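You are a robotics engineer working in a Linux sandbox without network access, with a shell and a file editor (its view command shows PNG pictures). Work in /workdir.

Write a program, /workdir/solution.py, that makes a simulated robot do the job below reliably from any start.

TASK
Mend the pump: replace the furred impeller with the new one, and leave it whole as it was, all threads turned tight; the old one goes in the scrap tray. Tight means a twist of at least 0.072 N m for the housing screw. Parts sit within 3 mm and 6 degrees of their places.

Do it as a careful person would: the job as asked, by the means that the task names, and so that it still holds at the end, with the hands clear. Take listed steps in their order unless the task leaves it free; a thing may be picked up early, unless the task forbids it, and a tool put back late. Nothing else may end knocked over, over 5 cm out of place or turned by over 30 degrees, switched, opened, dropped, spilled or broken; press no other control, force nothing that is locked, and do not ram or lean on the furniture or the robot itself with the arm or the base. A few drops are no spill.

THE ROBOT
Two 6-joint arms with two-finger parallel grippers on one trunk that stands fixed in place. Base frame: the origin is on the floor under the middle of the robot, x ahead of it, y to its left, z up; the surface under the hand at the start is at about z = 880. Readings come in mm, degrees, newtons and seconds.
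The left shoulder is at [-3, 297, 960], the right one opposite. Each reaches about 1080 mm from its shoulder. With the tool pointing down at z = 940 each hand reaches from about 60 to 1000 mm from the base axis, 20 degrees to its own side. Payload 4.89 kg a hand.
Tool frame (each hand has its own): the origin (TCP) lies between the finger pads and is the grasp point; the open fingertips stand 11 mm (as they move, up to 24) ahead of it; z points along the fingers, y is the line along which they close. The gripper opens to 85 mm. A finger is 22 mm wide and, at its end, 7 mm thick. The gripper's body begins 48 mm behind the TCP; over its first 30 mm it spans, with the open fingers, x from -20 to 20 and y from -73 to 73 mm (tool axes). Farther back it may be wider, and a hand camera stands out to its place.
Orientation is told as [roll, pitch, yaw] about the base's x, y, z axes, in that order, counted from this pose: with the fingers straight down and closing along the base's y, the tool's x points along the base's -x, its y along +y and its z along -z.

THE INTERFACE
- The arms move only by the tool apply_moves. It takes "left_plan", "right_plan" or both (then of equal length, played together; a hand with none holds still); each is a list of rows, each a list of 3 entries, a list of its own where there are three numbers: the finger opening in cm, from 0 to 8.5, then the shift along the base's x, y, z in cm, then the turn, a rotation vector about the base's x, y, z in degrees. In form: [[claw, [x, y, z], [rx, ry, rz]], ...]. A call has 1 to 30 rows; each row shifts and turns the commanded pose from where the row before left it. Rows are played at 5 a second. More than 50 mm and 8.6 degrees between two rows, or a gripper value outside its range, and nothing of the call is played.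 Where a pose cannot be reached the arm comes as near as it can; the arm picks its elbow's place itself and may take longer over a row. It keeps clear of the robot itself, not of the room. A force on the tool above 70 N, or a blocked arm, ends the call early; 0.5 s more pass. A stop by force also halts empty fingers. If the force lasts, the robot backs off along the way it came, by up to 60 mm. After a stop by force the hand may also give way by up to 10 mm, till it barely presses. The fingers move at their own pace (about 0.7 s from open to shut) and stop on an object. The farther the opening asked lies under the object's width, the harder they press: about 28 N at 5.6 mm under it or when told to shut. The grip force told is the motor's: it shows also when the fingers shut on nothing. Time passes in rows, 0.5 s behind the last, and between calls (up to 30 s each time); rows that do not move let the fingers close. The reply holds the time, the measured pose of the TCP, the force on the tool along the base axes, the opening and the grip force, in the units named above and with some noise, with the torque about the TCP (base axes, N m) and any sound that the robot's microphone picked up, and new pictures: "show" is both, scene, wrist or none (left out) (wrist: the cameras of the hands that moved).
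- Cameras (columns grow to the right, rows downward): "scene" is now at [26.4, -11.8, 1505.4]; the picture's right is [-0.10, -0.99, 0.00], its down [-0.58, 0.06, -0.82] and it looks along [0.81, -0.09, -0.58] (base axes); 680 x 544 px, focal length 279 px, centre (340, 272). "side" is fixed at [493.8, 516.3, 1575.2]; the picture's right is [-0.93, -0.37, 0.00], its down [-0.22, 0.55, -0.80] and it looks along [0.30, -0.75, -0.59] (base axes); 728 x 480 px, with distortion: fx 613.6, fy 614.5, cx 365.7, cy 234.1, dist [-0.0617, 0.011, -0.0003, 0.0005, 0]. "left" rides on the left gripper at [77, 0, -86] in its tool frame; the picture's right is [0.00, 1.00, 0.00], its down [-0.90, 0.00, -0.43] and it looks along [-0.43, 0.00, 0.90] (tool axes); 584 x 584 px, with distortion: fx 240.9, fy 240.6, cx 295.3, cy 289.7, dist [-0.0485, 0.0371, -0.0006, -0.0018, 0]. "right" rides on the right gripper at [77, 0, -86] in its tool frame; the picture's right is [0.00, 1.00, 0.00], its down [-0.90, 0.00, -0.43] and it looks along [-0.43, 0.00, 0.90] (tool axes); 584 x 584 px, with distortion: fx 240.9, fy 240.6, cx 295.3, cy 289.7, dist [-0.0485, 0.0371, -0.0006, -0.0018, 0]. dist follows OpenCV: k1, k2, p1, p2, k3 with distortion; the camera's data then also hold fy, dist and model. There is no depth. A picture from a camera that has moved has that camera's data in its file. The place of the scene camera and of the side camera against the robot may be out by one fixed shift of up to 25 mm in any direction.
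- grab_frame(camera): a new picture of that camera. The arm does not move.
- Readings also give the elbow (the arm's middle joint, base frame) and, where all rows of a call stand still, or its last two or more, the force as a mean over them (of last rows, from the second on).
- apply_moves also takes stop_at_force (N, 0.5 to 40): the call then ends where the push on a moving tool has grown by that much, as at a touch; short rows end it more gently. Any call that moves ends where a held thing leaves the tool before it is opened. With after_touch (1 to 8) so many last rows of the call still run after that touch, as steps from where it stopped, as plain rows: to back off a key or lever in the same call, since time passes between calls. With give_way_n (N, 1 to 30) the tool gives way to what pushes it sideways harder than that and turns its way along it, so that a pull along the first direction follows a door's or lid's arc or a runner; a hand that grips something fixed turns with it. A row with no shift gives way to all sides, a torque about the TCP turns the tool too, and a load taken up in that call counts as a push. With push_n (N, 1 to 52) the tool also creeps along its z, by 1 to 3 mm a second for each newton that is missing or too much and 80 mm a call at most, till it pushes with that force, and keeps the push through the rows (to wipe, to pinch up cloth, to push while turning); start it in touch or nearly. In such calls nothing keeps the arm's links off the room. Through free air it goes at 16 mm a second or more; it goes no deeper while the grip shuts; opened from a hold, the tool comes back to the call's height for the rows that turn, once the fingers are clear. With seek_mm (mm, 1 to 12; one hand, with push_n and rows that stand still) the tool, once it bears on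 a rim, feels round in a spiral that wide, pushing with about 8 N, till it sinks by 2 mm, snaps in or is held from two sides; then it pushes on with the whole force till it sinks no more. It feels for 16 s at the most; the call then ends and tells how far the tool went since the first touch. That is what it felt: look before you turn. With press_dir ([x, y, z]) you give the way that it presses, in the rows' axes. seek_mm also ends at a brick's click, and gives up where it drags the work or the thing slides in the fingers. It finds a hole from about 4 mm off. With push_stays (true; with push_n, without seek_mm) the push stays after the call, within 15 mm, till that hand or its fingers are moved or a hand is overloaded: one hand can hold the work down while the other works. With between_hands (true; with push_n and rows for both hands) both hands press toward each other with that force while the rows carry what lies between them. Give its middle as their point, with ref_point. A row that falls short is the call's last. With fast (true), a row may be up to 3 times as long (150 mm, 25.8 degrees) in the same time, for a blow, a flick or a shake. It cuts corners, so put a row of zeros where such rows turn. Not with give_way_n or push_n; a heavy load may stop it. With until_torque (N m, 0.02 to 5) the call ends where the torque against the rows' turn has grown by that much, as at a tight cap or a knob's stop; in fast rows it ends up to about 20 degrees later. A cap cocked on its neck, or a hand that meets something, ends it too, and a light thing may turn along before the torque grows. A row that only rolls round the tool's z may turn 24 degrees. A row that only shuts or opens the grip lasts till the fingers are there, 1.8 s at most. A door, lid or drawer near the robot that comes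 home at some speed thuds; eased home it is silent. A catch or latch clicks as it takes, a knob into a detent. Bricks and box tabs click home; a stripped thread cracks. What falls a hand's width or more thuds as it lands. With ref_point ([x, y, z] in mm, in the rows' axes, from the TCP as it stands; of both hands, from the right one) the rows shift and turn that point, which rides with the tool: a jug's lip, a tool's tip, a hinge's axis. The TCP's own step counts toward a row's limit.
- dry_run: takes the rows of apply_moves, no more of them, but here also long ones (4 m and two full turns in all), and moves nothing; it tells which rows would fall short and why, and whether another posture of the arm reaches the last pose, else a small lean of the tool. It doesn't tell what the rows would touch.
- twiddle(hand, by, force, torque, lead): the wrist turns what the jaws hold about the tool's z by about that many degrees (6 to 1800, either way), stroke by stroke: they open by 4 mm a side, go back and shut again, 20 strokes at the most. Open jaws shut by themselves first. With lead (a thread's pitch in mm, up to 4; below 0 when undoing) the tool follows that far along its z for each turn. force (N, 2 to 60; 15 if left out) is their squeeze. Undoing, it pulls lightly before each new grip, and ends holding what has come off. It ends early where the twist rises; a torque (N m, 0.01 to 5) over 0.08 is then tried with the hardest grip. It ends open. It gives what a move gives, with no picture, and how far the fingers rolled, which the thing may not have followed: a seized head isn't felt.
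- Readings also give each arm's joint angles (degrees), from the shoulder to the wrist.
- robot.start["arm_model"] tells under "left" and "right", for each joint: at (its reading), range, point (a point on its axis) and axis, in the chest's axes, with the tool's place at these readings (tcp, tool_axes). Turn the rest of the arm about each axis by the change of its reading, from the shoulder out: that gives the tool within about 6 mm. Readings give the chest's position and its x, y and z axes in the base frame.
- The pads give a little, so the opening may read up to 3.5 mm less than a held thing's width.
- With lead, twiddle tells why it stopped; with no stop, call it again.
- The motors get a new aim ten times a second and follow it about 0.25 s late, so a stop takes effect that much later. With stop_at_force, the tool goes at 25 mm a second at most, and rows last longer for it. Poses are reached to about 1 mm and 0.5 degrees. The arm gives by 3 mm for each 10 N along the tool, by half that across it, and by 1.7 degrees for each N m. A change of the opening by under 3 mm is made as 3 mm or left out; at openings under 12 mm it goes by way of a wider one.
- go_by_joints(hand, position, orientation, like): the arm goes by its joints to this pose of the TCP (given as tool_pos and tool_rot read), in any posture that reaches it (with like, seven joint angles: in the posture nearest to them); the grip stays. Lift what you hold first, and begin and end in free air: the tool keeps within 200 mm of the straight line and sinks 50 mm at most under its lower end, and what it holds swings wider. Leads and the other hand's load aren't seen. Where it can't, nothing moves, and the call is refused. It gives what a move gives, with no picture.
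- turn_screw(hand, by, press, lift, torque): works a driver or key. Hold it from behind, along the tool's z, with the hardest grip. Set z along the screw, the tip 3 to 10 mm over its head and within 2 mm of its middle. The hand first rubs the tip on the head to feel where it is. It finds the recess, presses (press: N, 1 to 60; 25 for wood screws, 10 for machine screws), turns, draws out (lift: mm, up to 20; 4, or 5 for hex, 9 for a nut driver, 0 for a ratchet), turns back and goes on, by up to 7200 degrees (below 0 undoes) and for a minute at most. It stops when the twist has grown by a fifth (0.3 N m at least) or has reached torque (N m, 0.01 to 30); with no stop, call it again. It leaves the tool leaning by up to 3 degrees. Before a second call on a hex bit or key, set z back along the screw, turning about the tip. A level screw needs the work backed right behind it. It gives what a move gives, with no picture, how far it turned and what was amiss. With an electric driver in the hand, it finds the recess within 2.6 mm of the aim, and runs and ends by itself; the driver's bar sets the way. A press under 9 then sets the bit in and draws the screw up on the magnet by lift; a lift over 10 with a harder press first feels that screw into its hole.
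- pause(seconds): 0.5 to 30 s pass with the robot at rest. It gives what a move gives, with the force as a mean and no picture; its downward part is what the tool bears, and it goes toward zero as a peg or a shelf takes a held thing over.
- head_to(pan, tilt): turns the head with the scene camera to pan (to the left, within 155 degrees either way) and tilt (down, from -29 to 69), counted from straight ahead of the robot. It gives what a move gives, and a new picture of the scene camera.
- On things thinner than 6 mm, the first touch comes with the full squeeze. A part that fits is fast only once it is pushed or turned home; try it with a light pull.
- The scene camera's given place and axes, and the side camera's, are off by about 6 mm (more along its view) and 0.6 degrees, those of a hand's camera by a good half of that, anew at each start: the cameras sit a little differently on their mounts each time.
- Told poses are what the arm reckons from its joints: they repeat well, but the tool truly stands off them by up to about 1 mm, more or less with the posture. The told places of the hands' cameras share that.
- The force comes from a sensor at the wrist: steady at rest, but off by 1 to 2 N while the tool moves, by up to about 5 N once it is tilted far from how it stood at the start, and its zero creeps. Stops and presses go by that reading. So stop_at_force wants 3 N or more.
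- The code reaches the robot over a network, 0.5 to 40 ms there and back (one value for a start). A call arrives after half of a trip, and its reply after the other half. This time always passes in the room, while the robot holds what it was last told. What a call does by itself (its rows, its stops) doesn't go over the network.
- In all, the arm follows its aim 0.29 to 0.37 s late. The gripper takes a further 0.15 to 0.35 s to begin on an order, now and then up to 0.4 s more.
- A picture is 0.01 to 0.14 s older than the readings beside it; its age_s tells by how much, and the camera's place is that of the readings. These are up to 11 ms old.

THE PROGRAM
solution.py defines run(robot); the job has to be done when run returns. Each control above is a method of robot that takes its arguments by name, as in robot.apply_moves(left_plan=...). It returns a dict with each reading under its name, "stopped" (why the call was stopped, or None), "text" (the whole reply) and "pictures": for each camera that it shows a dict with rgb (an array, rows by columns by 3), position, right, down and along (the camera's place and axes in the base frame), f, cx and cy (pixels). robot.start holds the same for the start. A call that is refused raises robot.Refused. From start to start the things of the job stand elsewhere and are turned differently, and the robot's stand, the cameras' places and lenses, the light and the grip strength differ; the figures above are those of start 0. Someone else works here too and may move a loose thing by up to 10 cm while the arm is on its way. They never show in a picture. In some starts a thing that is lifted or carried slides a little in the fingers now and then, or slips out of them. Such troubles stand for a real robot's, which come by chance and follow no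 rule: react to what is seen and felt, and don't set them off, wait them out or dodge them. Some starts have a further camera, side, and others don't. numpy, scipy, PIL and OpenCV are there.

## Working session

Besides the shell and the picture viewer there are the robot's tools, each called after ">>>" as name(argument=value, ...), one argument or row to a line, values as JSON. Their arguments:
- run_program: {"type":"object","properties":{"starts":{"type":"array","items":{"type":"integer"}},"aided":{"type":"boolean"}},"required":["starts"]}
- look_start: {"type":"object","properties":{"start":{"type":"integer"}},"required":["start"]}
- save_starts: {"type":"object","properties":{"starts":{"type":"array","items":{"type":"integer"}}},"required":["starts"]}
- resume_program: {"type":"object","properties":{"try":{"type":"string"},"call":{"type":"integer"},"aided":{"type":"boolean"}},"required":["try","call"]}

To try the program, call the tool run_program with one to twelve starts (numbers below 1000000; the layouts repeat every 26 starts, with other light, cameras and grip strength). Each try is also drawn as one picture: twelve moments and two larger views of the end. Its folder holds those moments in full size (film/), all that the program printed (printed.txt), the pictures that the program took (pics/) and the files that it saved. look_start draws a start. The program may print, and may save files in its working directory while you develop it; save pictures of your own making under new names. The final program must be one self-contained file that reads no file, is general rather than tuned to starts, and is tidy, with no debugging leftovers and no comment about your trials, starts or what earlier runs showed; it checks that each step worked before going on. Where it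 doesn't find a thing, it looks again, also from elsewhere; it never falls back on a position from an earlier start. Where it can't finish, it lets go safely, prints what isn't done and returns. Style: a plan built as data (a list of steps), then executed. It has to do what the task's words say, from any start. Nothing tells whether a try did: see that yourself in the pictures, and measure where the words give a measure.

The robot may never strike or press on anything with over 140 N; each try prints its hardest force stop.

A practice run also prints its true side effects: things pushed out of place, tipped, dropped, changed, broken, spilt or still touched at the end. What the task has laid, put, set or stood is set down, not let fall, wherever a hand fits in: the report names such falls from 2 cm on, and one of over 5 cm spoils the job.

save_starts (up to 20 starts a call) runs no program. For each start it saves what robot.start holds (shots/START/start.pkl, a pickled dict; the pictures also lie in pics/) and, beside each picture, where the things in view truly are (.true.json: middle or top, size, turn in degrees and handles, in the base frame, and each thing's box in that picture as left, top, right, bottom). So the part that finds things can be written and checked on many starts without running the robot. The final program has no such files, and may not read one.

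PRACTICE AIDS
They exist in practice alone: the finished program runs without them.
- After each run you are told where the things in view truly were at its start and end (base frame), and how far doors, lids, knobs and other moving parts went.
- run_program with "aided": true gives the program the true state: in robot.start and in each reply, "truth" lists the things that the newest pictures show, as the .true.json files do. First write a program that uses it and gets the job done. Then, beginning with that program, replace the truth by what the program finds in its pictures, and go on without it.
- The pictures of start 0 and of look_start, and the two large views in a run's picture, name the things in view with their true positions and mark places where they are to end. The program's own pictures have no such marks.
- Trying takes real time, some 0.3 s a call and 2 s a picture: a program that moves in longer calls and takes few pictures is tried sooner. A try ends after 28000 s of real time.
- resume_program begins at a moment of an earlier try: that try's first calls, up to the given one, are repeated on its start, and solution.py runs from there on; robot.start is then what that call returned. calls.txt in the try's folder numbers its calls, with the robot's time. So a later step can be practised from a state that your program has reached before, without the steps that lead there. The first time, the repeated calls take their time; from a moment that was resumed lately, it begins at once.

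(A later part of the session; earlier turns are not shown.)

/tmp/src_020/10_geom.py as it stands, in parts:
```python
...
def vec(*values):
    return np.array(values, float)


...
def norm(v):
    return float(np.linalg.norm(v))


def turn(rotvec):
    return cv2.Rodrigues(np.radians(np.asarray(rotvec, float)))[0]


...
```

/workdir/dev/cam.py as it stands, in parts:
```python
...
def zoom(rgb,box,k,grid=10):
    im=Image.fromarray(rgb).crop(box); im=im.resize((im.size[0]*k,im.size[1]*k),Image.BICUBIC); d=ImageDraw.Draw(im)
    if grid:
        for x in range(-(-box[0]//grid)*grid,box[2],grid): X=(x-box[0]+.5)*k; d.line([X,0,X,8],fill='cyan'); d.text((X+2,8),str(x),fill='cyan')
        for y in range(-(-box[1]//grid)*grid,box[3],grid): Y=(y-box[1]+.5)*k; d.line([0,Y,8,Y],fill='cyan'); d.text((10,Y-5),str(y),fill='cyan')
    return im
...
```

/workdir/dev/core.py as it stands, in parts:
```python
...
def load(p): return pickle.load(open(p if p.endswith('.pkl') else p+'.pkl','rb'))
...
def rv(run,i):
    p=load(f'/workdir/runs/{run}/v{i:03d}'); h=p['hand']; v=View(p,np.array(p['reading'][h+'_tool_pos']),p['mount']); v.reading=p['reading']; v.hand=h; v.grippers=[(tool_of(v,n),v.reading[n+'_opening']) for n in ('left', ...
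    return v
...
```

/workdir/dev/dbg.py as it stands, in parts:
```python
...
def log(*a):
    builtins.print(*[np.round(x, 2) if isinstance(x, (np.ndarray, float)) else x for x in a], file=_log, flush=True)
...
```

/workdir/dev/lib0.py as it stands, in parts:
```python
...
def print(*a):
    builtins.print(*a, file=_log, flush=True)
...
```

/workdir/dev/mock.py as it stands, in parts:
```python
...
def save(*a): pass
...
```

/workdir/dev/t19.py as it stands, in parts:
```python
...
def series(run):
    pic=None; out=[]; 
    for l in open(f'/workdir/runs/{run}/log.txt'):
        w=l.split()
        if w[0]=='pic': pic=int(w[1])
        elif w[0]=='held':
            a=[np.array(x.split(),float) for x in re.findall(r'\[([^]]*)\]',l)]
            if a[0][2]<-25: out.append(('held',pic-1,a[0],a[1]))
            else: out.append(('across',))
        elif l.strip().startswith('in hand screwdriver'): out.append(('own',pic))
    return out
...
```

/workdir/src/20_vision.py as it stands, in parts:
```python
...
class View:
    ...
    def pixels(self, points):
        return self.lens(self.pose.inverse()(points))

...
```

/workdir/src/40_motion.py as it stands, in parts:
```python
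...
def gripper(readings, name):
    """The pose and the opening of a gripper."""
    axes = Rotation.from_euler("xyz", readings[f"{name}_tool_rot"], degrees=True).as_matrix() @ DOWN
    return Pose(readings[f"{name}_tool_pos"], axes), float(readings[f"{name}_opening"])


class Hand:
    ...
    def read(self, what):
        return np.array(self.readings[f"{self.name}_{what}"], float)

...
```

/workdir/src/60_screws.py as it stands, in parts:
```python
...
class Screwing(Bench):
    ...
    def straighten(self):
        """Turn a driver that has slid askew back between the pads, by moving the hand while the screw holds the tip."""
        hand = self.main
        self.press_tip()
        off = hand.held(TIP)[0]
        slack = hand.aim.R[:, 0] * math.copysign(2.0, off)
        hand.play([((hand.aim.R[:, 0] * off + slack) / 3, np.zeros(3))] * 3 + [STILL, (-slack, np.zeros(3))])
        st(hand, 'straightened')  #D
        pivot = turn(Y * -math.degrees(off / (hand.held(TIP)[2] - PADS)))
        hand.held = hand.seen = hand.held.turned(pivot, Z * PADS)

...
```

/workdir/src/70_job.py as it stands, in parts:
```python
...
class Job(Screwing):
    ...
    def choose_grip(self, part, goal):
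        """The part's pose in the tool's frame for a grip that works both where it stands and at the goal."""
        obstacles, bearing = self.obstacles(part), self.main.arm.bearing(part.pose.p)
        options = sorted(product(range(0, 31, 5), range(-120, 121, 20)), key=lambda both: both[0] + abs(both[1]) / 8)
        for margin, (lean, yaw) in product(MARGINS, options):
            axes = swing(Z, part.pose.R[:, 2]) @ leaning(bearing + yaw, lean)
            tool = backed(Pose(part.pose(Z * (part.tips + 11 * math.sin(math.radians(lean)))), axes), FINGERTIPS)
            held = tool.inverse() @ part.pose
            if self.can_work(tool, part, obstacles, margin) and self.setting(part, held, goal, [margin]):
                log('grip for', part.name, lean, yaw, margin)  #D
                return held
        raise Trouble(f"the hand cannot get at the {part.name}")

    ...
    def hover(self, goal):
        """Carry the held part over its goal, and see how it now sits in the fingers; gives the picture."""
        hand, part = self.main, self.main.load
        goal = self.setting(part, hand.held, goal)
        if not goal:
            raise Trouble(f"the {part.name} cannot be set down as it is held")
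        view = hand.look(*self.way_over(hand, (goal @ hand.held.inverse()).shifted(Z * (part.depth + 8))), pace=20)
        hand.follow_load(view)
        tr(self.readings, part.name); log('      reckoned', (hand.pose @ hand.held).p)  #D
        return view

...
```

```bash
cd /workdir; cat /tmp/mockall.txt | grep -v "^   t " | tr '\n' ' ' | cut -c1-1500; echo; cat > dev/brief.py <<'E'
import sys,re
# usage: brief.py RUN [t0 t1]
run=sys.argv[1]; t0,t1=(map(float,sys.argv[2:4]) if len(sys.argv)>2 else (0,1e9))
t=0; row=''; pic=''
def nums(s): return [[float(x) for x in a.split()] for a in re.findall(r'\[([^]]*)\]',s)]
for l in open(f'/workdir/runs/{run}/log.txt'):
    l=re.sub(r'\s+',' ',l.strip()).replace('[ ','[').replace(' ]',']')
    m=re.search(r'(?:^stroke| t|STOP \w+) (\d+\.\d+)',l)
    if m: t=float(m.group(1))
    if l.startswith('pic'): pic=l.split()[1]; continue
    if not t0<=t<=t1: continue
    if l.startswith('stroke'):
        a,f=nums(l); row=f'{t:.0f} ({a[0]:.1f} {a[1]:.1f}) h{a[2]:.1f} F{f[2]:.0f} q{l.split()[-2]}'
    elif l.startswith('in hand screwdriver'):
        w=l.split(); row+=f' |p{pic} j{float(w[4]):.1f} pad{float(w[-2]):.1f} s{w[-1]}'
    elif l.startswith('pump'): a=nums(l)[-1]; print('  ',row,f'tip {a[0]:.1f} {a[1]:.1f}'); row=''
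    elif l.startswith(('held','SEAT','in hand','plate','taken','reckoned','T housing screw')): print(row,f'p{pic}',l[:110]); row=''
    elif l.startswith('twist'): print(row,'twist',l.split()[1],end=';'); row=''
    elif l.startswith('straightened'): print('straightened',t,nums(l)[2])
    elif l.startswith(('TROUBLE','contact','STEP','heights','roll','left','grip for')): print(row,l[:130]); row=''
    elif l.startswith('STOP') and ('force on the tool' not in l or 'N' in l[-1]) and 'torque' not in l: print(l[:130])
    elif l.startswith('grip t'): print('grip',*l.split()[2:4],l[l.index('op '):][:12])
E
python3 dev/brief.py 021_start16 0 1000
```

```text
start 0 start 1 start 2 start 3 start 4 start 5 start 6 start 7 start 8 start 9 start 10 start 11 start 12 start 13 start 14 start 15 start 16 start 17 start 18 start 19 start 20 start 21 start 22 start 23 start 24 start 25 

 STEP find the pump t 0.0
 STEP calibrate the helper's camera t 3.3
 STEP calibrate the main hand's camera t 17.1
 STEP note the places t 29.9
 STEP undo the first screw t 29.9
grip 77.3 right op 27.3 21.7
 p10 held right [-85.93 0.89 13.35] [118.55 -0.69 15.11] moved [0.27 0.01 2.32] 0.49
grip 99.4 left op 28.9 22.0
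 p10 taken [0.74 -0.12 -47.64] [-0.09 0.92 156.86]
    |p11 j1.6 pad0.1 s0.56 tip -1.6 1.0
    |p12 j0.8 pad-0.2 s0.56 tip -1.0 1.0
 contact [-0.07 -49.53 8.48]
   123 (-1.1 -0.1) h8.1 F7 q-0.02 |p13 j0.6 pad-0.2 s0.61 tip -1.0 1.0
   131 (-0.7 -0.2) h8.1 F5 q-0.03 |p14 j1.2 pad-0.1 s0.63 tip -1.9 0.2
   140 (-0.1 0.6) h9.1 F8 q-0.04 |p15 j0.7 pad-0.2 s0.6 tip -1.9 0.2
   152 (0.1 0.1) h9.5 F6 q-0.01 |p16 j0.6 pad-0.3 s0.65 tip -1.9 0.2
   162 (-0.0 0.1) h10.0 F7 q-0.0 |p17 j0.5 pad-0.2 s0.62 tip -1.9 0.2
   170 (-0.2 -0.0) h10.7 F8 q-0.03 |p18 j0.7 pad-0.2 s0.65 tip -1.9 0.2
   179 (0.0 0.6) h11.4 F6 q-0.05 |p19 j0.4 pad-0.3 s0.67 tip -1.9 0.2
   189 (-0.2 0.3) h12.0 F5 q-0.04 |p20 j0.3 pad-0.3 s0.62 tip -1.9 0.2
197 (0.1 0.6) h11.8 F6 q-0.02 heights [8.05 8.11 9.05 9.54 10.01 10.65 11.36 12.01 11.81]
 p20 T housing screw [795.0, 78.0, 957.0] -90.0 0 [949.0, 965.0]
 p20 T housing screw [796.0, -18.0, 962.0] 128.0 0 [954.0, 970.0]
 STEP undo the second screw t 201.7
    |p21 j0.4 pad-0.3 s0.6 tip -1.9 0.2
    |p22 j0.3 pad-0.3 s0.7 tip -1.9 0.2
 contact [-0.06 47.89 8.08]
   220 (-0.0 0.2) h7.6 F9 q-0.03 |p23 j0.4 pad-0.2 s0.65 tip -1.9 0.2
   231 (0.1 0.3) h8.2 F8 q-0.01 |p24 j0.9 pad0.2 s0.57 tip -1.0 0.0
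   241 (-0.5 0.6) h8.7 F8 q-0.02 |p25 j0.3 pad0.1 s0.67 tip -1.0 0.0
   249 (-0.5 0.3) h9.5 F9 q-0.03 |p26 j0.2 pad0.1 s0.57 tip -1.0 0.0
   257 (-0.6 0.7) h10.1 F7 q-0.02 |p27 j0.4 pad0.1 s0.65 tip -1.0 0.0
   269 (-0.4 0.7) h10.6 F6 q-0.02 |p28 j0.3 pad0.1 s0.6 tip -1.0 0.0
   279 (-0.3 0.1) h11.2 F8 q-0.0 |p29 j0.4 pad0.1 s0.68 tip -1.0 0.0
   287 (-0.5 0.4) h11.7 F10 q-0.02 |p30 j0.2 pad0.2 s0.62 tip -1.0 0.0
   296 (0.1 0.6) h12.0 F8 q-0.01 |p31 j0.1 pad0.2 s0.65 tip -1.0 0.0
304 (-0.4 0.5) h11.9 F7 q-0.0 heights [7.57 8.18 8.67 9.48 10.07 10.58 11.18 11.67 11.98 11.88]
 p31 T housing screw [795.0, 77.0, 962.0] 45.0 0 [954.0, 970.0]
 p31 T housing screw [796.0, -18.0, 962.0] 128.0 0 [954.0, 970.0]
 STEP take off the housing t 307.8
grip 328.2 right op 27.3 22.7
 |p32 j0.6 pad-0.0 s0.6 p32 taken [-86.38 -0.11 5.31] [118.11 -0.8 4.73]
 roll 0.21
 grip for housing 5 0 8.0
 p36 T housing screw [795.0, 77.0, 962.0] 45.0 0 [954.0, 970.0]
 p36 T housing screw [796.0, -18.0, 962.0] 128.0 0 [954.0, 970.0]
grip 365.2 left op 31.7 22.4
 p38 in hand housing jump 1.1 [-0. -0.03 0.18] pad -0.8 0.7
 p38 T housing screw [658.0, 139.0, 947.0] 45.0 0 [939.0, 955.0]
 p38 T housing screw [658.0, 43.0, 947.0] 128.0 0 [939.0, 955.0]
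 p38 reckoned [657.74 90.86 945.03]
 left [0.09 -0.24 -0.]
 STEP take off the strainer t 389.7
 grip for strainer 0 0 8.0
grip 405.9 left op 16.1 22.0
 p44 in hand strainer jump 0.81 [0.38 0.12 0.71] pad 0.48 0.61
 p44 reckoned [665.17 189.31 914.33]
 left [0.4 -0.28 0.1]
 STEP put the furred impeller in the scrap tray t 426.8
 grip for furred impeller 0 0 8.0
grip 440.6 left op 15.1 21.2
 p50 in hand furred impeller jump 0.93 [-0.18 0.11 0.89] pad -0.25 0.53
 p50 reckoned [792.83 169.17 927.93]
 left [0.47 0.01 0.06]
 STEP fit the new impeller t 461.0
 p53 plate [795.39 30.38 954.73] 0.06 0.62
 grip for new impeller 0 0 8.0
grip 481.4 left op 16.1 21.7
 p57 in hand new impeller jump 1.5 [0.42 -0.21 -0.36] pad 0.21 0.68
 p57 reckoned [794.97 29.57 989.35]
 left [-0.47 -0.03 1.32]
 p59 plate [795.67 30.49 954.73] -0.09 0.66
 p59 SEAT new impeller [-0.47 -0.49 0.71] -0.14 0.14 0.95
 STEP fit the strainer t 505.5
 grip for strainer 0 0 8.0
grip 519.5 left op 16.1 21.7
 p63 in hand strainer jump 0.57 [0.03 -0.13 0.15] pad 0.13 0.73
 p63 reckoned [796.33 29.76 989.43]
 left [0.26 -0.55 -0.2]
 p65 plate [795.74 30.15 954.73] 0.13 0.54
 p65 SEAT strainer [-0.12 -0.54 1.11] -0.38 0.2 0.8
 STEP fit the housing t 544.5
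 grip for housing 5 0 8.0
 p67 T housing screw [658.0, 138.0, 888.0] 44.0 0 [880.0, 896.0]
 p67 T housing screw [657.0, 42.0, 888.0] 128.0 0 [880.0, 896.0]
grip 559.7 left op 31.7 21.7
 p69 in hand housing jump 1.03 [0.02 -0.08 -0.08] pad -0.01 0.8
 p69 T housing screw [796.0, 78.0, 1023.0] 44.0 0 [1015.0, 1031.0]
 p69 T housing screw [795.0, -19.0, 1023.0] 140.0 0 [1015.0, 1031.0]
 p69 reckoned [795.48 29.79 1020.33]
 left [0.12 0.43 2.9]
STOP left 587.0 stopped in row 2 (left hand): it sank and bears again, or is held from two sides; the commanded pose is now the me
 left [0.41 0.48 -1.85]
 p71 SEAT housing [-0.51 1.02 0.01] -0.39 0.18 0.8
 p71 T housing screw [800.0, -20.0, 964.0] 147.0 0 [956.0, 972.0]
 STEP tighten the first screw t 596.6
grip 612.4 right op 27.3 21.6
 p75 held right [-85.02 0.71 12.29] [119.44 0.1 16.37] moved [1.11 -0.13 2.54] 0.66
grip 634.7 left op 28.9 22.0
 p75 taken [0.82 -1.14 -47.76] [-0.57 0.07 156.73]
    |p76 j1.1 pad-0.1 s0.74 tip -0.8 1.1
    |p77 j0.5 pad-0.1 s0.66 tip -0.8 1.1
 contact [-0.49 -47.73 6.57]
659 (1.0 -0.4) h2.5 F1 q0.01 twist 0.0; twist -0.01; twist -0.01; twist -0.01; twist -0.04; twist -0.0; twist 0.0; twist -0.01; twist -0.01; twist -0.01;    |p78 j0.5 pad-0.3 s0.65 tip -0.8 1.1
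682 (-0.1 -1.1) h2.1 F2 q-0.02 twist 0.03; twist 0.03; twist -0.02; twist 0.03; twist 0.11; twist 0.02; twist 0.01; twist -0.01; twist -0.01; twist -0.01;    |p79 j0.7 pad-0.2 s0.73 tip -0.8 1.1
703 (0.0 -1.2) h2.2 F0 q-0.02 twist 0.01; twist 0.0; twist -0.02; twist 0.0; twist 0.1; twist 0.01; twist 0.01; twist -0.01; twist -0.0; twist -0.01;    |p80 j0.3 pad-0.1 s0.77 tip -0.8 1.1
723 (-0.1 -0.0) h2.3 F1 q-0.03 twist 0.01; twist -0.02; twist -0.03; twist 0.01; twist 0.1; twist 0.02; twist 0.0; twist -0.01; twist -0.03; twist -0.01;    |p81 j0.2 pad-0.2 s0.74 tip -0.8 1.1
742 (0.0 -0.5) h2.3 F1 q-0.01 twist -0.0; twist -0.02; twist -0.04; twist -0.0; twist 0.09; twist 0.01; twist -0.01; twist -0.03; twist -0.03; twist -0.02;    |p82 j0.2 pad-0.2 s0.63 tip -0.8 1.1
764 (1.5 -1.2) h2.1 F1 q0.01 twist -0.06; twist -0.14; twist -0.15; twist -0.11; twist -0.03; twist -0.11; twist -0.14; twist -0.15; twist -0.15; twist -0.16;    |p83 j1.4 pad-0.4 s0.68 tip -2.2 1.1
786 (1.2 0.0) h2.4 F2 q0.01 twist 0.01; twist 0.01; twist 0.0; twist 0.07; twist 0.12; twist 0.04; twist 0.02; twist -0.02; twist -0.02; twist -0.01;    |p84 j0.6 pad-0.2 s0.61 tip -2.2 1.1
805 (0.8 -0.3) h2.2 F2 q-0.0 twist -0.01; twist -0.03; twist -0.05; twist -0.01; twist 0.08; twist -0.02; twist -0.04; twist -0.04; twist -0.05; twist -0.05;    |p85 j0.2 pad-0.3 s0.73 tip -2.2 1.1
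825 (0.5 0.2) h2.5 F0 q-0.02 twist -0.0; twist 0.01; twist -0.05; twist 0.03; twist 0.08; twist -0.02; twist -0.01; twist -0.03; twist -0.02; twist -0.02;    |p86 j0.7 pad-0.3 s0.65 tip -2.2 1.1
846 (0.3 0.2) h2.5 F0 q0.01 twist 0.02; twist 0.01; twist -0.0; twist -0.0; twist 0.09; twist 0.02; twist -0.0; twist -0.02; twist -0.03; twist -0.03;    |p87 j0.3 pad-0.2 s0.63 tip -2.2 1.1
865 (1.1 0.2) h2.5 F1 q-0.04 twist 0.01; twist -0.01; twist -0.01; twist -0.01; twist 0.08; twist 0.0; twist -0.05; twist -0.02; twist -0.02; twist -0.02;    |p88 j0.4 pad-0.3 s0.55 tip -2.2 1.1
886 (1.6 -0.8) h2.4 F1 q0.0 twist -0.11; twist -0.09; twist -0.13; twist -0.08; twist -0.01; twist -0.09; twist -0.13; twist -0.13; twist -0.13; twist -0.14;    |p89 j0.6 pad-0.3 s0.68 tip -2.2 1.1
906 (0.7 -0.3) h2.5 F1 q-0.01 twist 0.02; twist -0.01; twist -0.04; twist 0.03; twist 0.13; twist 0.01; twist -0.01; twist -0.0; twist -0.02; twist -0.02;    |p90 j0.4 pad-0.4 s0.6 tip -2.2 1.1
927 (0.7 -0.7) h2.4 F0 q-0.0 twist 0.02; twist 0.01; twist 0.01; twist 0.04; twist 0.09; twist 0.01; twist 0.01; twist -0.02; twist -0.01; twist -0.01;    |p91 j0.3 pad-0.3 s0.69 tip -2.2 1.1
946 (0.5 -0.7) h2.1 F0 q-0.0 twist 0.01; twist -0.01; twist -0.01; twist -0.01; twist 0.08; twist 0.02; twist -0.02; twist -0.01; twist -0.01; twist -0.04;    |p92 j0.4 pad-0.3 s0.61 tip -2.2 1.1
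967 (0.4 0.1) h2.4 F2 q-0.01 twist 0.0; twist -0.03; twist -0.02; twist 0.03; twist 0.08; twist 0.0; twist -0.02; twist -0.03; twist -0.02; twist -0.05;    |p93 j0.2 pad-0.3 s0.63 tip -2.2 1.1
987 (0.5 -0.3) h2.4 F1 q-0.01 twist 0.02; twist 0.01; twist -0.01; twist 0.03; twist 0.12; twist 0.03; twist 0.0; twist -0.0; twist -0.01; twist 0.02;    |p94 j0.3 pad-0.4 s0.66 tip -2.2 1.1
```

```bash
cd /workdir && python3 - <<'E'
import sys; sys.path.insert(0,'dev')
from core import *
ims=[]
for i in (69,70,71,76,77,78,85,94):
    v=rv('021_start16',i)
    c=v.pixels(vec(796,-19,1023 if i==69 else 964)).astype(int); r=36 if i>=76 else 50
    ims.append(np.array(zoom(v.rgb,(c[0]-r,c[1]-r,c[0]+r,c[1]+r),4,0)))
    ims[-1]=cv2.resize(ims[-1],(300,300),interpolation=cv2.INTER_AREA)
Image.fromarray(np.vstack([np.hstack(ims[i:i+4]) for i in (0,4)])).save('/tmp/a.png')
E
awk '/STEP fit the housing/{f=1} /STEP tighten the first/{f=0} f' runs/021_start16/log.txt | grep -vE "^      fit" | cut -c1-330
```

```text
STEP fit the housing t 544.5
  pic 66 left
grip for housing 5 0 8.0
  pic 67 left
    T pump housing [648.0, 90.0, 922.0] -91.0 0 [880.0, 964.0]
    T housing screw [658.0, 138.0, 888.0] 44.0 0 [880.0, 896.0]
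    T housing screw [657.0, 42.0, 888.0] 128.0 0 [880.0, 896.0]
grip t 559.7 left [655.6, 90.8, 964.6] [-0.2, -4.9, -28.4] F [-0.1, 0.0, 0.6] T [0.1, 0.02, 0.03] op 31.7 21.7 J 86.5 -11.2 
  pic 68 left
  pic 69 left
      in hand housing jump 1.03 [ 0.02 -0.08 -0.08] pad -0.01 0.8
    T pump housing [786.0, 29.0, 1064.0] -91.0 0 [1022.0, 1106.0]
    T housing screw [796.0, 78.0, 1023.0] 44.0 0 [1015.0, 1031.0]
    T housing screw [795.0, -19.0, 1023.0] 140.0 0 [1015.0, 1031.0]
      reckoned [ 795.48   29.79 1020.33]
   STOP left 577.2 stopped in row 26 (left hand): the force on the tool changed by as much as was asked; the commanded pose now lies on the row's line, as far along as t
put t 577.2 left [794.2, 31.7, 1043.5] [-0.3, -4.8, -27.8] F [-0.7, 1.0, -0.6] T [0.11, 0.03, 0.05] op 31.7 21.5 J 40.0 -9.5 stopped in row 26 (left hand): the force on the tool changed by as much as was asked; the commanded pose now lies on the row's line, as far along as the tool got
      left [0.12 0.43 2.9 ]
   STOP left 587.0 stopped in row 2 (left hand): it sank and bears again, or is held from two sides; the commanded pose is now the measured one
seek t 587.0 left [792.7, 31.5, 1038.7] [0.3, -5.8, -25.1] F [2.0, -0.1, 3.0] T [0.13, -0.01, 0.06] op 31.2 22.2 J 42.9 -6.5 stopped in row 2 (left hand): it sank and bears again, or is held from two sides; the commanded pose is now the measured one
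    X left joints allow a turn about the tool's z of: [160.0, -180.0] | the left tool went since the first touch: [-0.8, -0.8, -2.8] | stopped in row 2 (left hand): it sank and bears again, or is held from two sides; the commanded pose is now the measured one
      left [ 0.41  0.48 -1.85]
  pic 70 left
  pic 71 left
SEAT housing [-0.51  1.02  0.01] -0.39 0.18 0.8
    T pump housing [786.0, 31.0, 998.0] -90.0 0 [956.0, 1040.0]
    T housing screw [800.0, -20.0, 964.0] 147.0 0 [956.0, 972.0]
```

View /tmp/a.png

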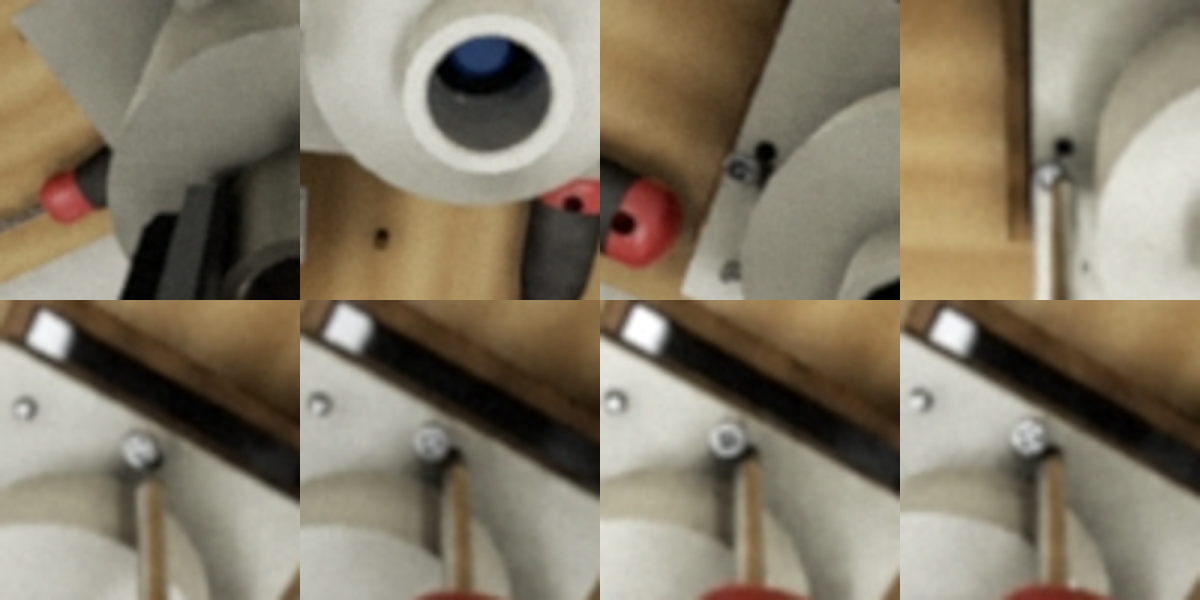

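```bash
cd /workdir && for r in runs/018_start* runs/019* runs/020_start* runs/021*; do awk '/STEP fit the housing/{f=1} /STEP tighten/{f=0} f' $r/log.txt > /tmp/x; [ -s /tmp/x ] || continue; echo "== $r"; grep -E "reckoned|left \[|^put|^seek|went since|SEAT|T pump housing|T housing screw" /tmp/x | tail -n +4 | python3 -c "
import sys,re
out=''
for l in sys.stdin:
    l=re.sub(r'\s+',' ',l.strip())
    if l.startswith(('put','seek')): out+=' '+l.split()[0]+' '+re.findall(r'\[[^]]*\]',l)[1]+'F'+re.findall(r'\[[^]]*\]',l)[2]
    elif 'went since' in l: out+=' went'+re.search(r'touch: (\[[^]]*\])',l).group(1)
    elif l.startswith('T pump'): out+=' H'+re.findall(r'\[[^]]*\] \S+',l)[0]
    elif l.startswith('T hous'): out+=' S'+re.findall(r'\[[^]]*\]',l)[0]
    else: out+=' '+l[:40]
print(out.replace('.0,',',').replace('.0]',']').replace(', ',','))"; done
```

```text
== runs/020_start0
 H[787,-121,1064] -90.0 S[796,-73,1023] S[796,-169,1023] reckoned [ 795.9 -120.4 1021.41] put [0.2,0.2,26]F[0.3,-0.3,1] left [-0.52 0.51 -0.1 ] SEAT housing [-0.28 0.43 0.01] -0.05 0.0 H[786,-120,998] -90.0 S[795,-72,962] S[796,-168,962]
== runs/020_start1
 grip t 651.5 left [654.1,84.7,964.6] [ H[787,29,1064] -90.0 S[796,76,1023] S[796,-19,1023] reckoned [ 795.43 28.8 1021.54] put [-0.1,-5.3,-29.9]F[-0.7,-0.2,0] left [-0.02 -0.29 11.11] seek [0.1,-5.6,-26.1]F[-1.2,3.2,7] went[-1.1,-0.6,-2] left [-0.61 -0.55 -1.68] SEAT housing [-1.31 -0.82 -0.35] -0.18 0 H[786,29,998] -90.0 S[795,77,962] S[795,-19,962]
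== runs/020_start11
 H[836,-120,1064] -90.0 S[844,-73,1023] S[845,-169,1023] reckoned [ 844.72 -119.9 1021.75] put [0.3,-4.8,28.4]F[0.5,0.3,-0.7] left [ 0.1 -0.01 0.1 ] SEAT housing [ 0.05 0.03 -0.32] 0.11 0.1 H[836,-120,998] -90.0 S[845,-72,962] S[845,-168,962]
== runs/020_start16
 grip t 994.5 left [657.8,81.6,963.5] [ H[786,30,1064] -90.0 S[796,77,1023] S[796,-18,1023] reckoned [ 795.47 30.6 1020.28] put [0.1,-5.2,-29.9]F[-1.2,0.3,1.3] left [ 0.81 -0.42 10.71] seek [-0.5,-5.4,-29.8]F[-1.6,0,1.7] went[0.3,0.7,-10.8] left [ 0.52 -0.84 -0.48] SEAT housing [-0.27 -0. 0.29] -0.4 0.09  H[786,29,998] -91.0 S[795,-19,962]
== runs/020_start2
 H[787,-70,1064] -89.0 S[795,-22,1023] S[796,-118,1023] reckoned [ 796.22 -69.27 1019.99] put [-0.1,0.2,29.3]F[1,0.2,-3.6] left [ 0.15 -0.2 4.7 ] seek [0.5,-0.6,28.9]F[1.6,2.9,0.8] went[-0.7,-1.7,0.4] left [-0.24 -0.65 0.41] SEAT housing [-0.7 -1. -0.06] 0.8 0.07 0 H[786,-71,998] -89.0 S[795,-22,962] S[796,-118,962]
== runs/020_start21
 H[787,-21,1065] -90.0 S[796,27,1024] S[795,-69,1023] reckoned [ 795.7 -20.85 1022.18] put [0,-5.1,27.8]F[0.3,-0.7,1.4] left [ 0.21 -0.11 0.1 ] SEAT housing [-0.01 -0.17 -0.23] 0.31 0. H[787,-20,998] -90.0 S[795,28,962] S[795,-68,962]
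== runs/020_start3
 grip t 594.7 left [608.5,79.4,963.3] [ H[736,79,1065] -90.0 S[746,128,1024] S[746,31,1024] reckoned [ 745.61 79.02 1021.51] put [0.3,-0.1,-31.7]F[0.1,0.1,1.6] left [0.02 0.1 0.2 ] SEAT housing [-0.15 -0.04 0.01] 0.46 0.0 H[737,79,998] -90.0 S[746,128,962] S[746,32,962]
== runs/020_start4
 H[838,-120,1064] -90.0 S[847,-73,1023] S[846,-169,1023] reckoned [ 846.82 -120. 1021.14] put [-0.1,-4.9,28.7]F[0.9,-0.1,0.2] left [-0.34 0.28 0.1 ] SEAT housing [-0.93 0.14 0.13] 0.17 0.26 H[837,-120,998] -90.0 S[846,-73,962] S[845,-169,962]
== runs/020_start7
 grip t 635.1 left [609.5,140.2,963.2]  H[737,79,1064] -89.0 S[745,128,1023] S[747,32,1023] reckoned [ 746.28 79.55 1020.21] put [0.1,0.5,-25.8]F[-0.6,0.9,0.7] left [-0.7 0.73 -0.1 ] SEAT housing [-0.64 0.56 0.12] -0.04 0.1 H[736,80,998] -89.0 S[745,128,962] S[746,32,962]
== runs/020_start9
 H[786,-20,1064] -90.0 S[794,28,1023] S[794,-68,1023] reckoned [ 795.47 -19.94 1020.89] put [-0.2,-4.6,33.4]F[-0.3,0.2,-0.2] left [ 0.06 -0.41 0.1 ] SEAT housing [-0.34 0.09 0.35] 0.5 0.22  H[786,-21,998] -90.0 S[795,27,962] S[796,-69,962]
== runs/021_start16
 grip t 559.7 left [655.6,90.8,964.6] [ H[786,29,1064] -91.0 S[796,78,1023] S[795,-19,1023] reckoned [ 795.48 29.79 1020.33] put [-0.3,-4.8,-27.8]F[-0.7,1,-0.6] left [0.12 0.43 2.9 ] seek [0.3,-5.8,-25.1]F[2,-0.1,3] went[-0.8,-0.8,-2.8] left [ 0.41 0.48 -1.85] SEAT housing [-0.51 1.02 0.01] -0.39 0.1 H[786,31,998] -90.0 S[800,-20,964]
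== runs/021_start4
 H[836,-120,1064] -90.0 S[845,-73,1023] S[845,-168,1023] reckoned [ 844.79 -120.06 1020.7 ] put [0.2,-4.5,28.3]F[0.3,-0.6,0.2] left [ 0.83 -0.48 -0.4 ] SEAT housing [ 0.61 -0.45 -0.3 ] 0.52 0. H[837,-121,998] -90.0 S[845,-72,962] S[846,-168,962]
```

```bash
cd /workdir && for r in 021_start16 021_start4 020_start0 020_start21 020_start2; do echo $r; for i in 0 4 6 9 12 14; do [ -f runs/$r/step$i.txt ] && echo -n "  step$i $(date -r runs/$r/step$i.txt +%T) t=$(python3 -c "print(eval(open('runs/$r/step$i.txt').read())['_t'])")"; done; echo " end $(date -r runs/$r/film.png +%T)"; done; python3 dev/brief.py 021_start4 | grep -v "T housing" | cut -c1-150 | awk '/STEP undo the first/{f=1} f'
```

```text
021_start16
  step0 03:17:21 t=0.0  step4 03:18:36 t=29.9  step6 03:25:18 t=307.8  step9 03:27:49 t=461.0  step12 04:04:20 t=1362.1 end 00:00:00
021_start4
  step0 03:17:21 t=0.0  step4 03:18:36 t=31.3  step6 03:26:05 t=357.9  step9 03:28:57 t=506.5  step12 03:32:49 t=675.5  step14 03:41:17 t=964.1 end 00:00:00
020_start0
  step0 01:57:21 t=0.0  step4 02:00:47 t=33.2  step6 02:10:49 t=369.4  step9 02:14:18 t=512.7  step12 02:17:11 t=643.7  step14 02:26:42 t=946.9 end 00:00:00
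020_start21
  step0 01:57:12 t=0.0  step4 02:12:32 t=487.1  step6 02:21:43 t=819.4  step9 02:24:17 t=932.3  step12 02:31:34 t=1252.0  step14 02:38:49 t=1498.2 end 00:00:00
020_start2
  step0 01:56:47 t=0.0  step4 02:07:39 t=282.1  step6 02:24:01 t=850.2  step9 02:27:13 t=992.5  step12 02:33:29 t=1262.8  step14 02:44:58 t=1696.2 end 00:00:00
 STEP undo the first screw t 31.3
grip 77.4 right op 33.5 42.9
 p10 held right [-41.32 -0.05 11.89] [163.18 -0.76 12.71] moved [0.31 -0.72 0.04] 0.54
grip 98.5 left op 27.3 43.1
 p10 taken [-86.46 0.5 6.6] [118.03 0.24 4.81]
 p12 held left [-86.64 -0.28 5.32] [117.86 0.1 5.39] moved [-0.17 -0.14 0.59] 0.61
grip 126.4 right op 28.9 42.6
 p12 taken [-0.41 -0.23 -48.74] [-0.62 0.75 155.76]
    |p13 j1.1 pad-0.5 s0.53 tip 0.5 0.6
    |p14 j0.8 pad-0.5 s0.69 tip 0.5 0.6
 contact [0.92 48.2 7.8]
   154 (0.2 -0.5) h7.2 F7 q-0.0 |p15 j0.6 pad-0.5 s0.71 tip 0.5 0.6
   166 (-0.1 -0.3) h7.9 F6 q-0.01 |p16 j0.6 pad-0.5 s0.69 tip 0.5 0.6
   175 (0.3 -0.3) h8.6 F6 q0.0 |p17 j0.7 pad-0.6 s0.71 tip 0.5 0.6
   184 (0.2 -0.7) h9.0 F6 q0.01 |p18 j0.5 pad-0.5 s0.73 tip 0.5 0.6
   196 (0.2 -0.2) h9.8 F6 q0.0 |p19 j0.6 pad-0.6 s0.73 tip 0.5 0.6
   206 (-0.2 -0.5) h10.5 F8 q-0.01 |p20 j0.3 pad-0.6 s0.71 tip 0.5 0.6
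   215 (0.3 -0.7) h11.1 F4 q-0.01 |p21 j0.6 pad-0.6 s0.73 tip 0.5 0.6
   227 (0.3 -0.5) h11.5 F5 q-0.01 |p22 j0.4 pad-0.6 s0.63 tip 0.5 0.6
   236 (0.2 0.1) h11.6 F6 q0.02 |p23 j0.2 pad-0.5 s0.66 tip 0.5 0.6
244 (0.1 -0.1) h11.4 F5 q0.01 heights [7.19 7.87 8.57 9.01 9.75 10.51 11.07 11.49 11.63 11.41]
 STEP undo the second screw t 248.8
    |p24 j0.6 pad-0.7 s0.65 tip 0.5 0.6
    |p25 j0.6 pad-0.6 s0.63 tip 0.5 0.6
 contact [0.59 -48.17 7.85]
   270 (0.1 -0.7) h7.2 F8 q0.0 |p26 j0.6 pad-0.8 s0.66 tip 0.5 0.6
   278 (0.1 -0.9) h7.8 F7 q-0.02 |p27 j1.9 pad-1.1 s0.65 tip -1.3 0.3
   288 (0.0 -0.4) h8.2 F7 q-0.01 |p28 j0.5 pad-1.2 s0.65 tip -1.3 0.3
   297 (0.1 -0.4) h8.9 F7 q0.0 |p29 j0.7 pad-1.1 s0.66 tip -1.3 0.3
   305 (-0.3 -0.6) h9.8 F6 q-0.01 |p30 j0.5 pad-1.1 s0.66 tip -1.3 0.3
   314 (0.0 -0.3) h10.2 F8 q0.0 |p31 j0.7 pad-1.1 s0.66 tip -1.3 0.3
   323 (-0.2 -0.5) h10.7 F7 q0.0 |p32 j0.7 pad-1.1 s0.65 tip -1.3 0.3
   331 (-0.3 -0.4) h11.5 F6 q-0.01 |p33 j0.7 pad-1.1 s0.69 tip -1.3 0.3
   341 (0.0 -0.1) h11.3 F6 q0.01 |p34 j0.5 pad-1.1 s0.65 tip -1.3 0.3
354 (0.1 -0.5) h11.6 F4 q-0.0 heights [7.2 7.83 8.19 8.89 9.77 10.18 10.69 11.48 11.31 11.58]
 STEP take off the housing t 357.9
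grip 379.5 left op 27.3 42.5
 |p35 j1.1 pad-0.9 s0.52 p35 taken [-86.66 -0.45 5.67] [117.84 -0.1 5.52]
 grip for housing 5 0 8.0
grip 404.6 right op 30.8 43.1
 p40 in hand housing jump 1.28 [0.07 0.02 -0.1] pad 0.08 0.75
 p40 reckoned [707.3 -62.29 945.69]
 left [0.17 0.07 0.1]
 STEP take off the strainer t 428.7
 grip for strainer 0 0 8.0
grip 446.6 right op 16.0 42.5
 p46 in hand strainer jump 1.56 [1.04 0.06 -1.15] pad 1.43 0.77
 p46 reckoned [716.14 38.55 913.6]
 left [0.14 -0.1 0.]
 STEP put the furred impeller in the scrap tray t 469.0
 grip for furred impeller 15 0 8.0
grip 485.7 right op 14.8 42.9
 p52 in hand furred impeller jump 1.73 [1.56 -0.03 0.76] pad -8.93 0.45
 p52 reckoned [858.22 70.12 928.63]
 left [-0.42 -0.14 -0.37]
 STEP fit the new impeller t 506.5
 p55 plate [845.21 -120.52 955.2] 0.06 0.65
 grip for new impeller 0 0 8.0
grip 528.3 right op 16.0 42.9
 p59 in hand new impeller jump 0.34 [0.09 0.14 -0.12] pad -0.58 0.68
 p59 reckoned [845.49 -120.17 989.5]
 left [0.15 -0.35 -0.2]
 p61 plate [845.57 -120.26 955.2] 0.03 0.58
 p61 SEAT new impeller [-0.42 -0.39 0.54] 0.33 0.24 0.91
 STEP fit the strainer t 552.3
 grip for strainer 0 0 8.0
grip 566.5 right op 15.6 42.5
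 p65 in hand strainer jump 4.03 [1.8 0.18 3.6] pad 1.64 0.57
 p65 reckoned [844.63 -120.96 986.6]
 left [-0.12 -0.31 3.91]
STOP right 590.2 stopped in row 2 (right hand): it sank and bears again, or is held from two sides; the commanded pose is now the 
 left [-1.87 -2.71 4.8]
 left [-0.31 -1.13 3.61]
 TROUBLE the strainer does not go down to its place t 609.3
 STEP fit the strainer t 611.4
 p66 in hand strainer jump 2.69 [-1.31 -0.01 2.34] pad 0.23 0.77
 p66 reckoned [846.96 -121.4 983.56]
 left [0.28 0.65 1.05]
 p68 plate [845.36 -119.88 955.2] -0.34 0.55
 p68 SEAT strainer [1.13 0.31 0.53] 1.33 1.1 0.77
 STEP fit the housing t 631.6
 grip for housing 5 0 8.0
grip 645.9 right op 31.6 42.7
 p72 in hand housing jump 0.72 [-0.06 0.02 0.04] pad -0.03 0.84
 p72 reckoned [844.79 -120.06 1020.7]
 left [0.83 -0.48 -0.4]
 STEP tighten the first screw t 675.5
 p76 held left [-86.98 0.12 6.38] [117.51 0.14 4.25] moved [-0.33 0.24 -1.27] 0.56
grip 698.2 right op 29.2 43.3
 p76 taken [0.58 -0.22 -49.9] [1.32 -0.95 154.59]
    |p77 j1.0 pad1.6 s0.56 tip 2.4 -0.8
    |p78 j0.6 pad1.5 s0.63 tip 2.4 -0.8
 contact [0.31 47.34 12.86]
   730 (0.9 0.4) h11.7 F4 q0.02 |p79 j1.6 pad1.3 s0.69 tip 0.9 -1.3
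   742 (-0.4 1.1) h10.5 F5 q0.04 |p80 j0.2 pad1.3 s0.66 tip 0.9 -1.3
   752 (-0.8 1.0) h9.8 F6 q0.05 |p81 j0.8 pad1.4 s0.66 tip 0.9 -1.3
   761 (-0.6 1.3) h9.2 F3 q0.04 |p82 j0.4 pad1.3 s0.69 tip 0.9 -1.3
   770 (-0.5 0.7) h8.8 F3 q0.05 |p83 j0.1 pad1.2 s0.7 tip 0.9 -1.3
   780 (-0.6 1.0) h8.1 F4 q0.04 |p84 j0.2 pad1.3 s0.69 tip 0.9 -1.3
   791 (-0.7 1.1) h7.3 F4 q0.04 |p85 j0.3 pad1.5 s0.69 tip 0.9 -1.3
   806 (-0.6 0.7) h7.0 F5 q0.03 |p86 j2.0 pad2.1 s0.74 tip 2.8 -1.7
 STEP tighten the second screw t 829.1
    |p87 j0.4 pad2.0 s0.61 tip 2.8 -1.7
    |p88 j0.5 pad2.0 s0.66 tip 2.8 -1.7
 contact [-0.11 -46.16 11.89]
   853 (-1.5 0.8) h10.9 F2 q0.04 |p89 j0.6 pad2.0 s0.66 tip 2.8 -1.7
   862 (-1.3 1.6) h10.2 F4 q0.04 |p90 j0.7 pad1.9 s0.63 tip 2.8 -1.7
   872 (-1.3 1.6) h9.6 F4 q0.03 |p91 j0.6 pad1.9 s0.66 tip 2.8 -1.7
   881 (-1.1 1.1) h9.2 F4 q0.04 |p92 j0.8 pad1.9 s0.63 tip 2.8 -1.7
   890 (-1.5 1.4) h8.8 F4 q0.04 |p93 j0.8 pad1.9 s0.65 tip 2.8 -1.7
   899 (-1.0 1.4) h7.9 F3 q0.04 |p94 j2.0 pad1.6 s0.61 tip 0.8 -2.0
   912 (-1.8 1.0) h7.4 F5 q0.04 |p95 j0.3 pad1.6 s0.66 tip 0.8 -2.0
   925 (-1.3 -3.1) h10.3 F9 q0.03 |p96 j0.4 pad1.5 s0.65 tip 0.8 -2.0
 contact [-0.02 -45.99 8.28]
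   941 (-1.9 1.1) h6.7 F4 q0.08 |p97 j0.3 pad1.5 s0.65 tip 0.8 -2.0
 STEP put the screwdriver back t 964.1
grip 988.0 left op 27.7 42.9
 |p98 j1.7 pad2.0 s0.52 p98 taken [-86.01 -1.04 5.66] [118.48 0.57 4.36]
 p100 held left [-86.36 -0.72 5.98] [118.12 1.89 4.72] moved [-0.37 1.32 0.36] 0.5
grip 1013.3 right op 33.1 42.9
 p100 taken [-42.97 -0.05 6.04] [161.52 -0.62 8.31]
 roll -0.06
 STEP clear the hands t 1034.5
```

```bash
cd /workdir && cat > dev/t20.py <<'E'
import core,re,sys
from core import *
core.log=lambda *a: None
def nums(s): return [np.array(a.split(),float) for a in re.findall(r'\[([^]]*)\]',s)]
def strokes(run):
    pic=None; out=[]; way=0; grip=0; tip=None; step=''
    for l in open(f'/workdir/runs/{run}/log.txt'):
        w=l.split()
        if w[0]=='pic': pic=int(w[1])
        elif w[0]=='STEP': way=-1 if w[1]=='undo' else 1; step=w[1][:4]+w[3][:3]+w[-1][:4]
        elif w[0]=='grip' and w[1]=='t': grip+=1
        elif w[0]=='pump': tip=nums(l)[-1]
        elif w[0]=='stroke': out.append((grip,step,pic,way,tip,nums(l)[0],nums(l)[1]))
    return out
if __name__=='__main__':
  for run in sys.argv[1:]:
    groups={}
    for grip,step,pic,way,tip,e,F in strokes(run):
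        if norm(e[:2])>2.8 or e[2]<5: continue
        p=load(f'/workdir/runs/{run}/v{pic:03d}'); r=p['reading']; h=p['hand']
        R=gripper(r,h)[0].R@turn(Z*way*280)
        groups.setdefault((grip,step),[]).append(np.r_[tip[:2],(tip-R.T@(e*vec(1,1,0)))[:2]])
    for k,v in groups.items():
        v=np.array(v)[:-1] if k[1].startswith('tigh') else np.array(v)
        if len(v)>3: print(run,k,len(v),'est',v[:,:2].mean(0).round(1),'felt',v[:,2:].mean(0).round(1),'sd',v[:,2:].std(0).round(1))
E
python3 dev/t20.py 021_start4 021_start16 020_start{0,1,3,7,9,11}
```

```text
021_start4 (3, 'undofir31.3') 10 est [0.5 0.6] felt [0.2 0.3] sd [0.2 0.2]
021_start4 (3, 'undosec248.') 10 est [-1.   0.4] felt [-1.2 -0. ] sd [0.6 0.2]
021_start4 (11, 'tighfir675.') 8 est [ 1.1 -1.3] felt [ 0.6 -0.4] sd [0.4 0.4]
021_start4 (11, 'tighsec829.') 8 est [ 2.3 -1.8] felt [2.4 0.1] sd [0.6 0.2]
021_start16 (2, 'undofir29.9') 9 est [-1.7  0.4] felt [-1.4  0.3] sd [0.4 0.2]
021_start16 (2, 'undosec201.') 10 est [-1.1  0.1] felt [-0.6  0.1] sd [0.6 0.3]
020_start0 (3, 'undolef33.2') 10 est [ 2.4 -0.6] felt [ 2.2 -0.3] sd [0.2 0.2]
020_start0 (3, 'undorig242.') 10 est [ 2.5 -0.4] felt [ 2.2 -0.4] sd [0.2 0.1]
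020_start0 (11, 'tighlef643.') 8 est [-1.6 -1.7] felt [-1.9 -1. ] sd [0.8 0.3]
020_start0 (11, 'tighrig816.') 8 est [-2.9 -0.5] felt [-3.2 -0.2] sd [0.2 0.3]
020_start1 (2, 'undolef30.2') 10 est [ 0.2 -1.2] felt [ 0.5 -0.4] sd [0.2 0.3]
020_start1 (2, 'undolef227.') 4 est [-0.1 -1.7] felt [ 0.5 -0.4] sd [0.2 0.3]
020_start1 (2, 'undorig291.') 10 est [ 1.4 -0.2] felt [1.1 0.1] sd [0.3 0.4]
020_start1 (10, 'tighlef698.') 7 est [ 0.4 -1.1] felt [-0.9  0.1] sd [0.3 0.1]
020_start1 (10, 'tighrig856.') 8 est [ 2.5 -0.1] felt [ 3.  -0.2] sd [0.9 0.2]
020_start3 (2, 'undolef30.8') 10 est [-0.5  0.2] felt [-0.7  0.1] sd [0.3 0.2]
020_start3 (2, 'undorig215.') 10 est [-1.3 -0.3] felt [-1.7 -0.4] sd [0.3 0.3]
020_start3 (10, 'tighlef623.') 9 est [ 0.4 -0.1] felt [-0.2  0.5] sd [0.2 0.3]
020_start3 (12, 'tighrig796.') 8 est [2.5 0.1] felt [2.6 0.9] sd [0.2 0.2]
020_start7 (2, 'undolef30.4') 10 est [2.1 0.5] felt [1.8 0.1] sd [0.2 0.1]
020_start7 (2, 'undorig218.') 11 est [ 0.1 -0.1] felt [0.3 0. ] sd [0.4 0.4]
020_start7 (11, 'tighlef663.') 7 est [ 2.4 -1.9] felt [ 2.5 -1.2] sd [0.3 0.2]
020_start7 (11, 'tighrig814.') 7 est [ 1.6 -1. ] felt [ 2.9 -0.3] sd [0.2 0.2]
020_start9 (3, 'undolef31.0') 10 est [-0.  -0.5] felt [0.  0.3] sd [0.2 0.2]
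020_start9 (5, 'undorig326.') 7 est [ 0.3 -0.5] felt [ 1.  -0.3] sd [0.2 0.2]
020_start9 (13, 'tighlef749.') 7 est [ 1.8 -1.2] felt [ 1.  -0.6] sd [0.3 0.2]
020_start9 (13, 'tighrig906.') 9 est [ 1.3 -0.1] felt [ 0.9 -0.9] sd [1.  0.5]
020_start11 (3, 'undolef32.4') 10 est [ 1.8 -0.8] felt [ 1.  -0.5] sd [0.3 0.3]
020_start11 (3, 'undorig249.') 10 est [ 1.9 -0.7] felt [ 1.3 -0.5] sd [0.3 0.3]
020_start11 (11, 'tighlef635.') 8 est [ 0.7 -0.7] felt [ 0.4 -0.1] sd [0.3 0.2]
020_start11 (11, 'tighrig786.') 8 est [1.  0.1] felt [1.1 0.2] sd [0.2 0.2]
```

```bash
cd /workdir && awk '/STEP fit the strainer/{f=1} /STEP fit the housing/{f=0} f' runs/021_start4/log.txt | grep -E "in hand|T strainer|reckoned|left \[|^put|^seek|went|SEAT" | sed 's/stopped in row.*//; s/X right joints allow[^|]*|//' | cut -c1-200; echo; grep -h -A3 -E "in hand (housing|strainer|new|furred)" runs/020_start*/log.txt runs/021*/log.txt | grep -v "housing screw" | python3 -c "
import sys,re,numpy as np
cur=None
for l in sys.stdin:
    n=re.findall(r'\[([^]]*)\]',l)
    if 'in hand' in l: cur=[l.split('hand ')[1].split(' jump')[0], np.array(n[0].split(),float), l.split()[-1]]
    elif l.strip().startswith('T') and cur and cur[0] in l: cur.append((eval(n[0]),eval(n[1])))
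    elif 'reckoned' in l and cur and len(cur)>3:
        r=np.array(n[0].split(),float); c,f=cur[3]
        if np.linalg.norm(cur[1])>1.3: print(cur[0],cur[1],cur[2],'reck-true',(r-[c[0],c[1],f[0]]).round(1))
"
```

```text
    T strainer [716.0, 38.0, 905.0] -89.0 0 [880.0, 930.0]
      in hand strainer jump 4.03 [1.8  0.18 3.6 ] pad 1.64 0.57
    T strainer [846.0, -120.0, 1009.0] -89.0 0 [983.0, 1034.0]
      reckoned [ 844.63 -120.96  986.6 ]
put t 582.5 right [846.5, -120.2, 1021.5] [0.2, 0.4, 33.7] F [0.2, -0.3, 0.6] T [0.06, 0.05, 0.03] op 15.6 42.8 J 27.7 -22.0 
      left [-0.12 -0.31  3.91]
seek t 591.1 right [844.3, -122.9, 1022.4] [0.2, -0.1, 34.0] F [0.8, -0.1, 1.9] T [0.02, -0.01, 0.03] op 15.6 42.4 J 30.1 -22.5 
      left [-1.87 -2.71  4.8 ]
seek t 609.3 right [846.1, -120.9, 1021.2] [0.0, 0.3, 33.9] F [-1.8, 2.2, 8.0] T [0.13, 0.03, 0.07] op 15.6 42.7 J 28.3 -22.2 
      left [-0.31 -1.13  3.61]
    T strainer [846.0, -120.0, 981.0] -89.0 1 [956.0, 1007.0]
      in hand strainer jump 2.69 [-1.31 -0.01  2.34] pad 0.23 0.77
    T strainer [847.0, -121.0, 1008.0] -89.0 1 [983.0, 1034.0]
      reckoned [ 846.96 -121.4   983.56]
put t 621.7 right [845.4, -120.1, 1021.0] [0.1, -0.4, 33.9] F [1.0, -0.3, 1.0] T [0.05, 0.11, 0.03] op 15.6 42.8 J 30.2 -22.2 
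      left [0.28 0.65 1.05]
SEAT strainer [1.13 0.31 0.53] 1.33 1.1 0.77
    T strainer [846.0, -120.0, 981.0] -89.0 0 [956.0, 1006.0]

strainer [ 1.1  -0.05 -1.77] 0.7 reck-true [-1.4 -0.8  0.8]
strainer [ 0.98 -0.07 -1.24] 0.66 reck-true [-0.3  0.1 -1.3]
strainer [ 0.92  0.04 -1.09] 0.69 reck-true [ 0.4  0.5 -0.1]
furred impeller [ 1.13 -0.02  0.95] 0.39 reck-true [ 0.1  0.3 -0.5]
strainer [ 0.99 -0.04 -1.74] 0.7 reck-true [-0.5 -0.2  0.6]
strainer [ 1.29 -0.01  3.49] 0.72 reck-true [ 0.2 -0.7  1.7]Traceback (most recent call last):
  File "<string>", line 7, in <module>
    elif l.strip().startswith('T') and cur and cur[0] in l: cur.append((eval(n[0]),eval(n[1])))
                                                                             ~^^^
IndexError: list index out of range
```

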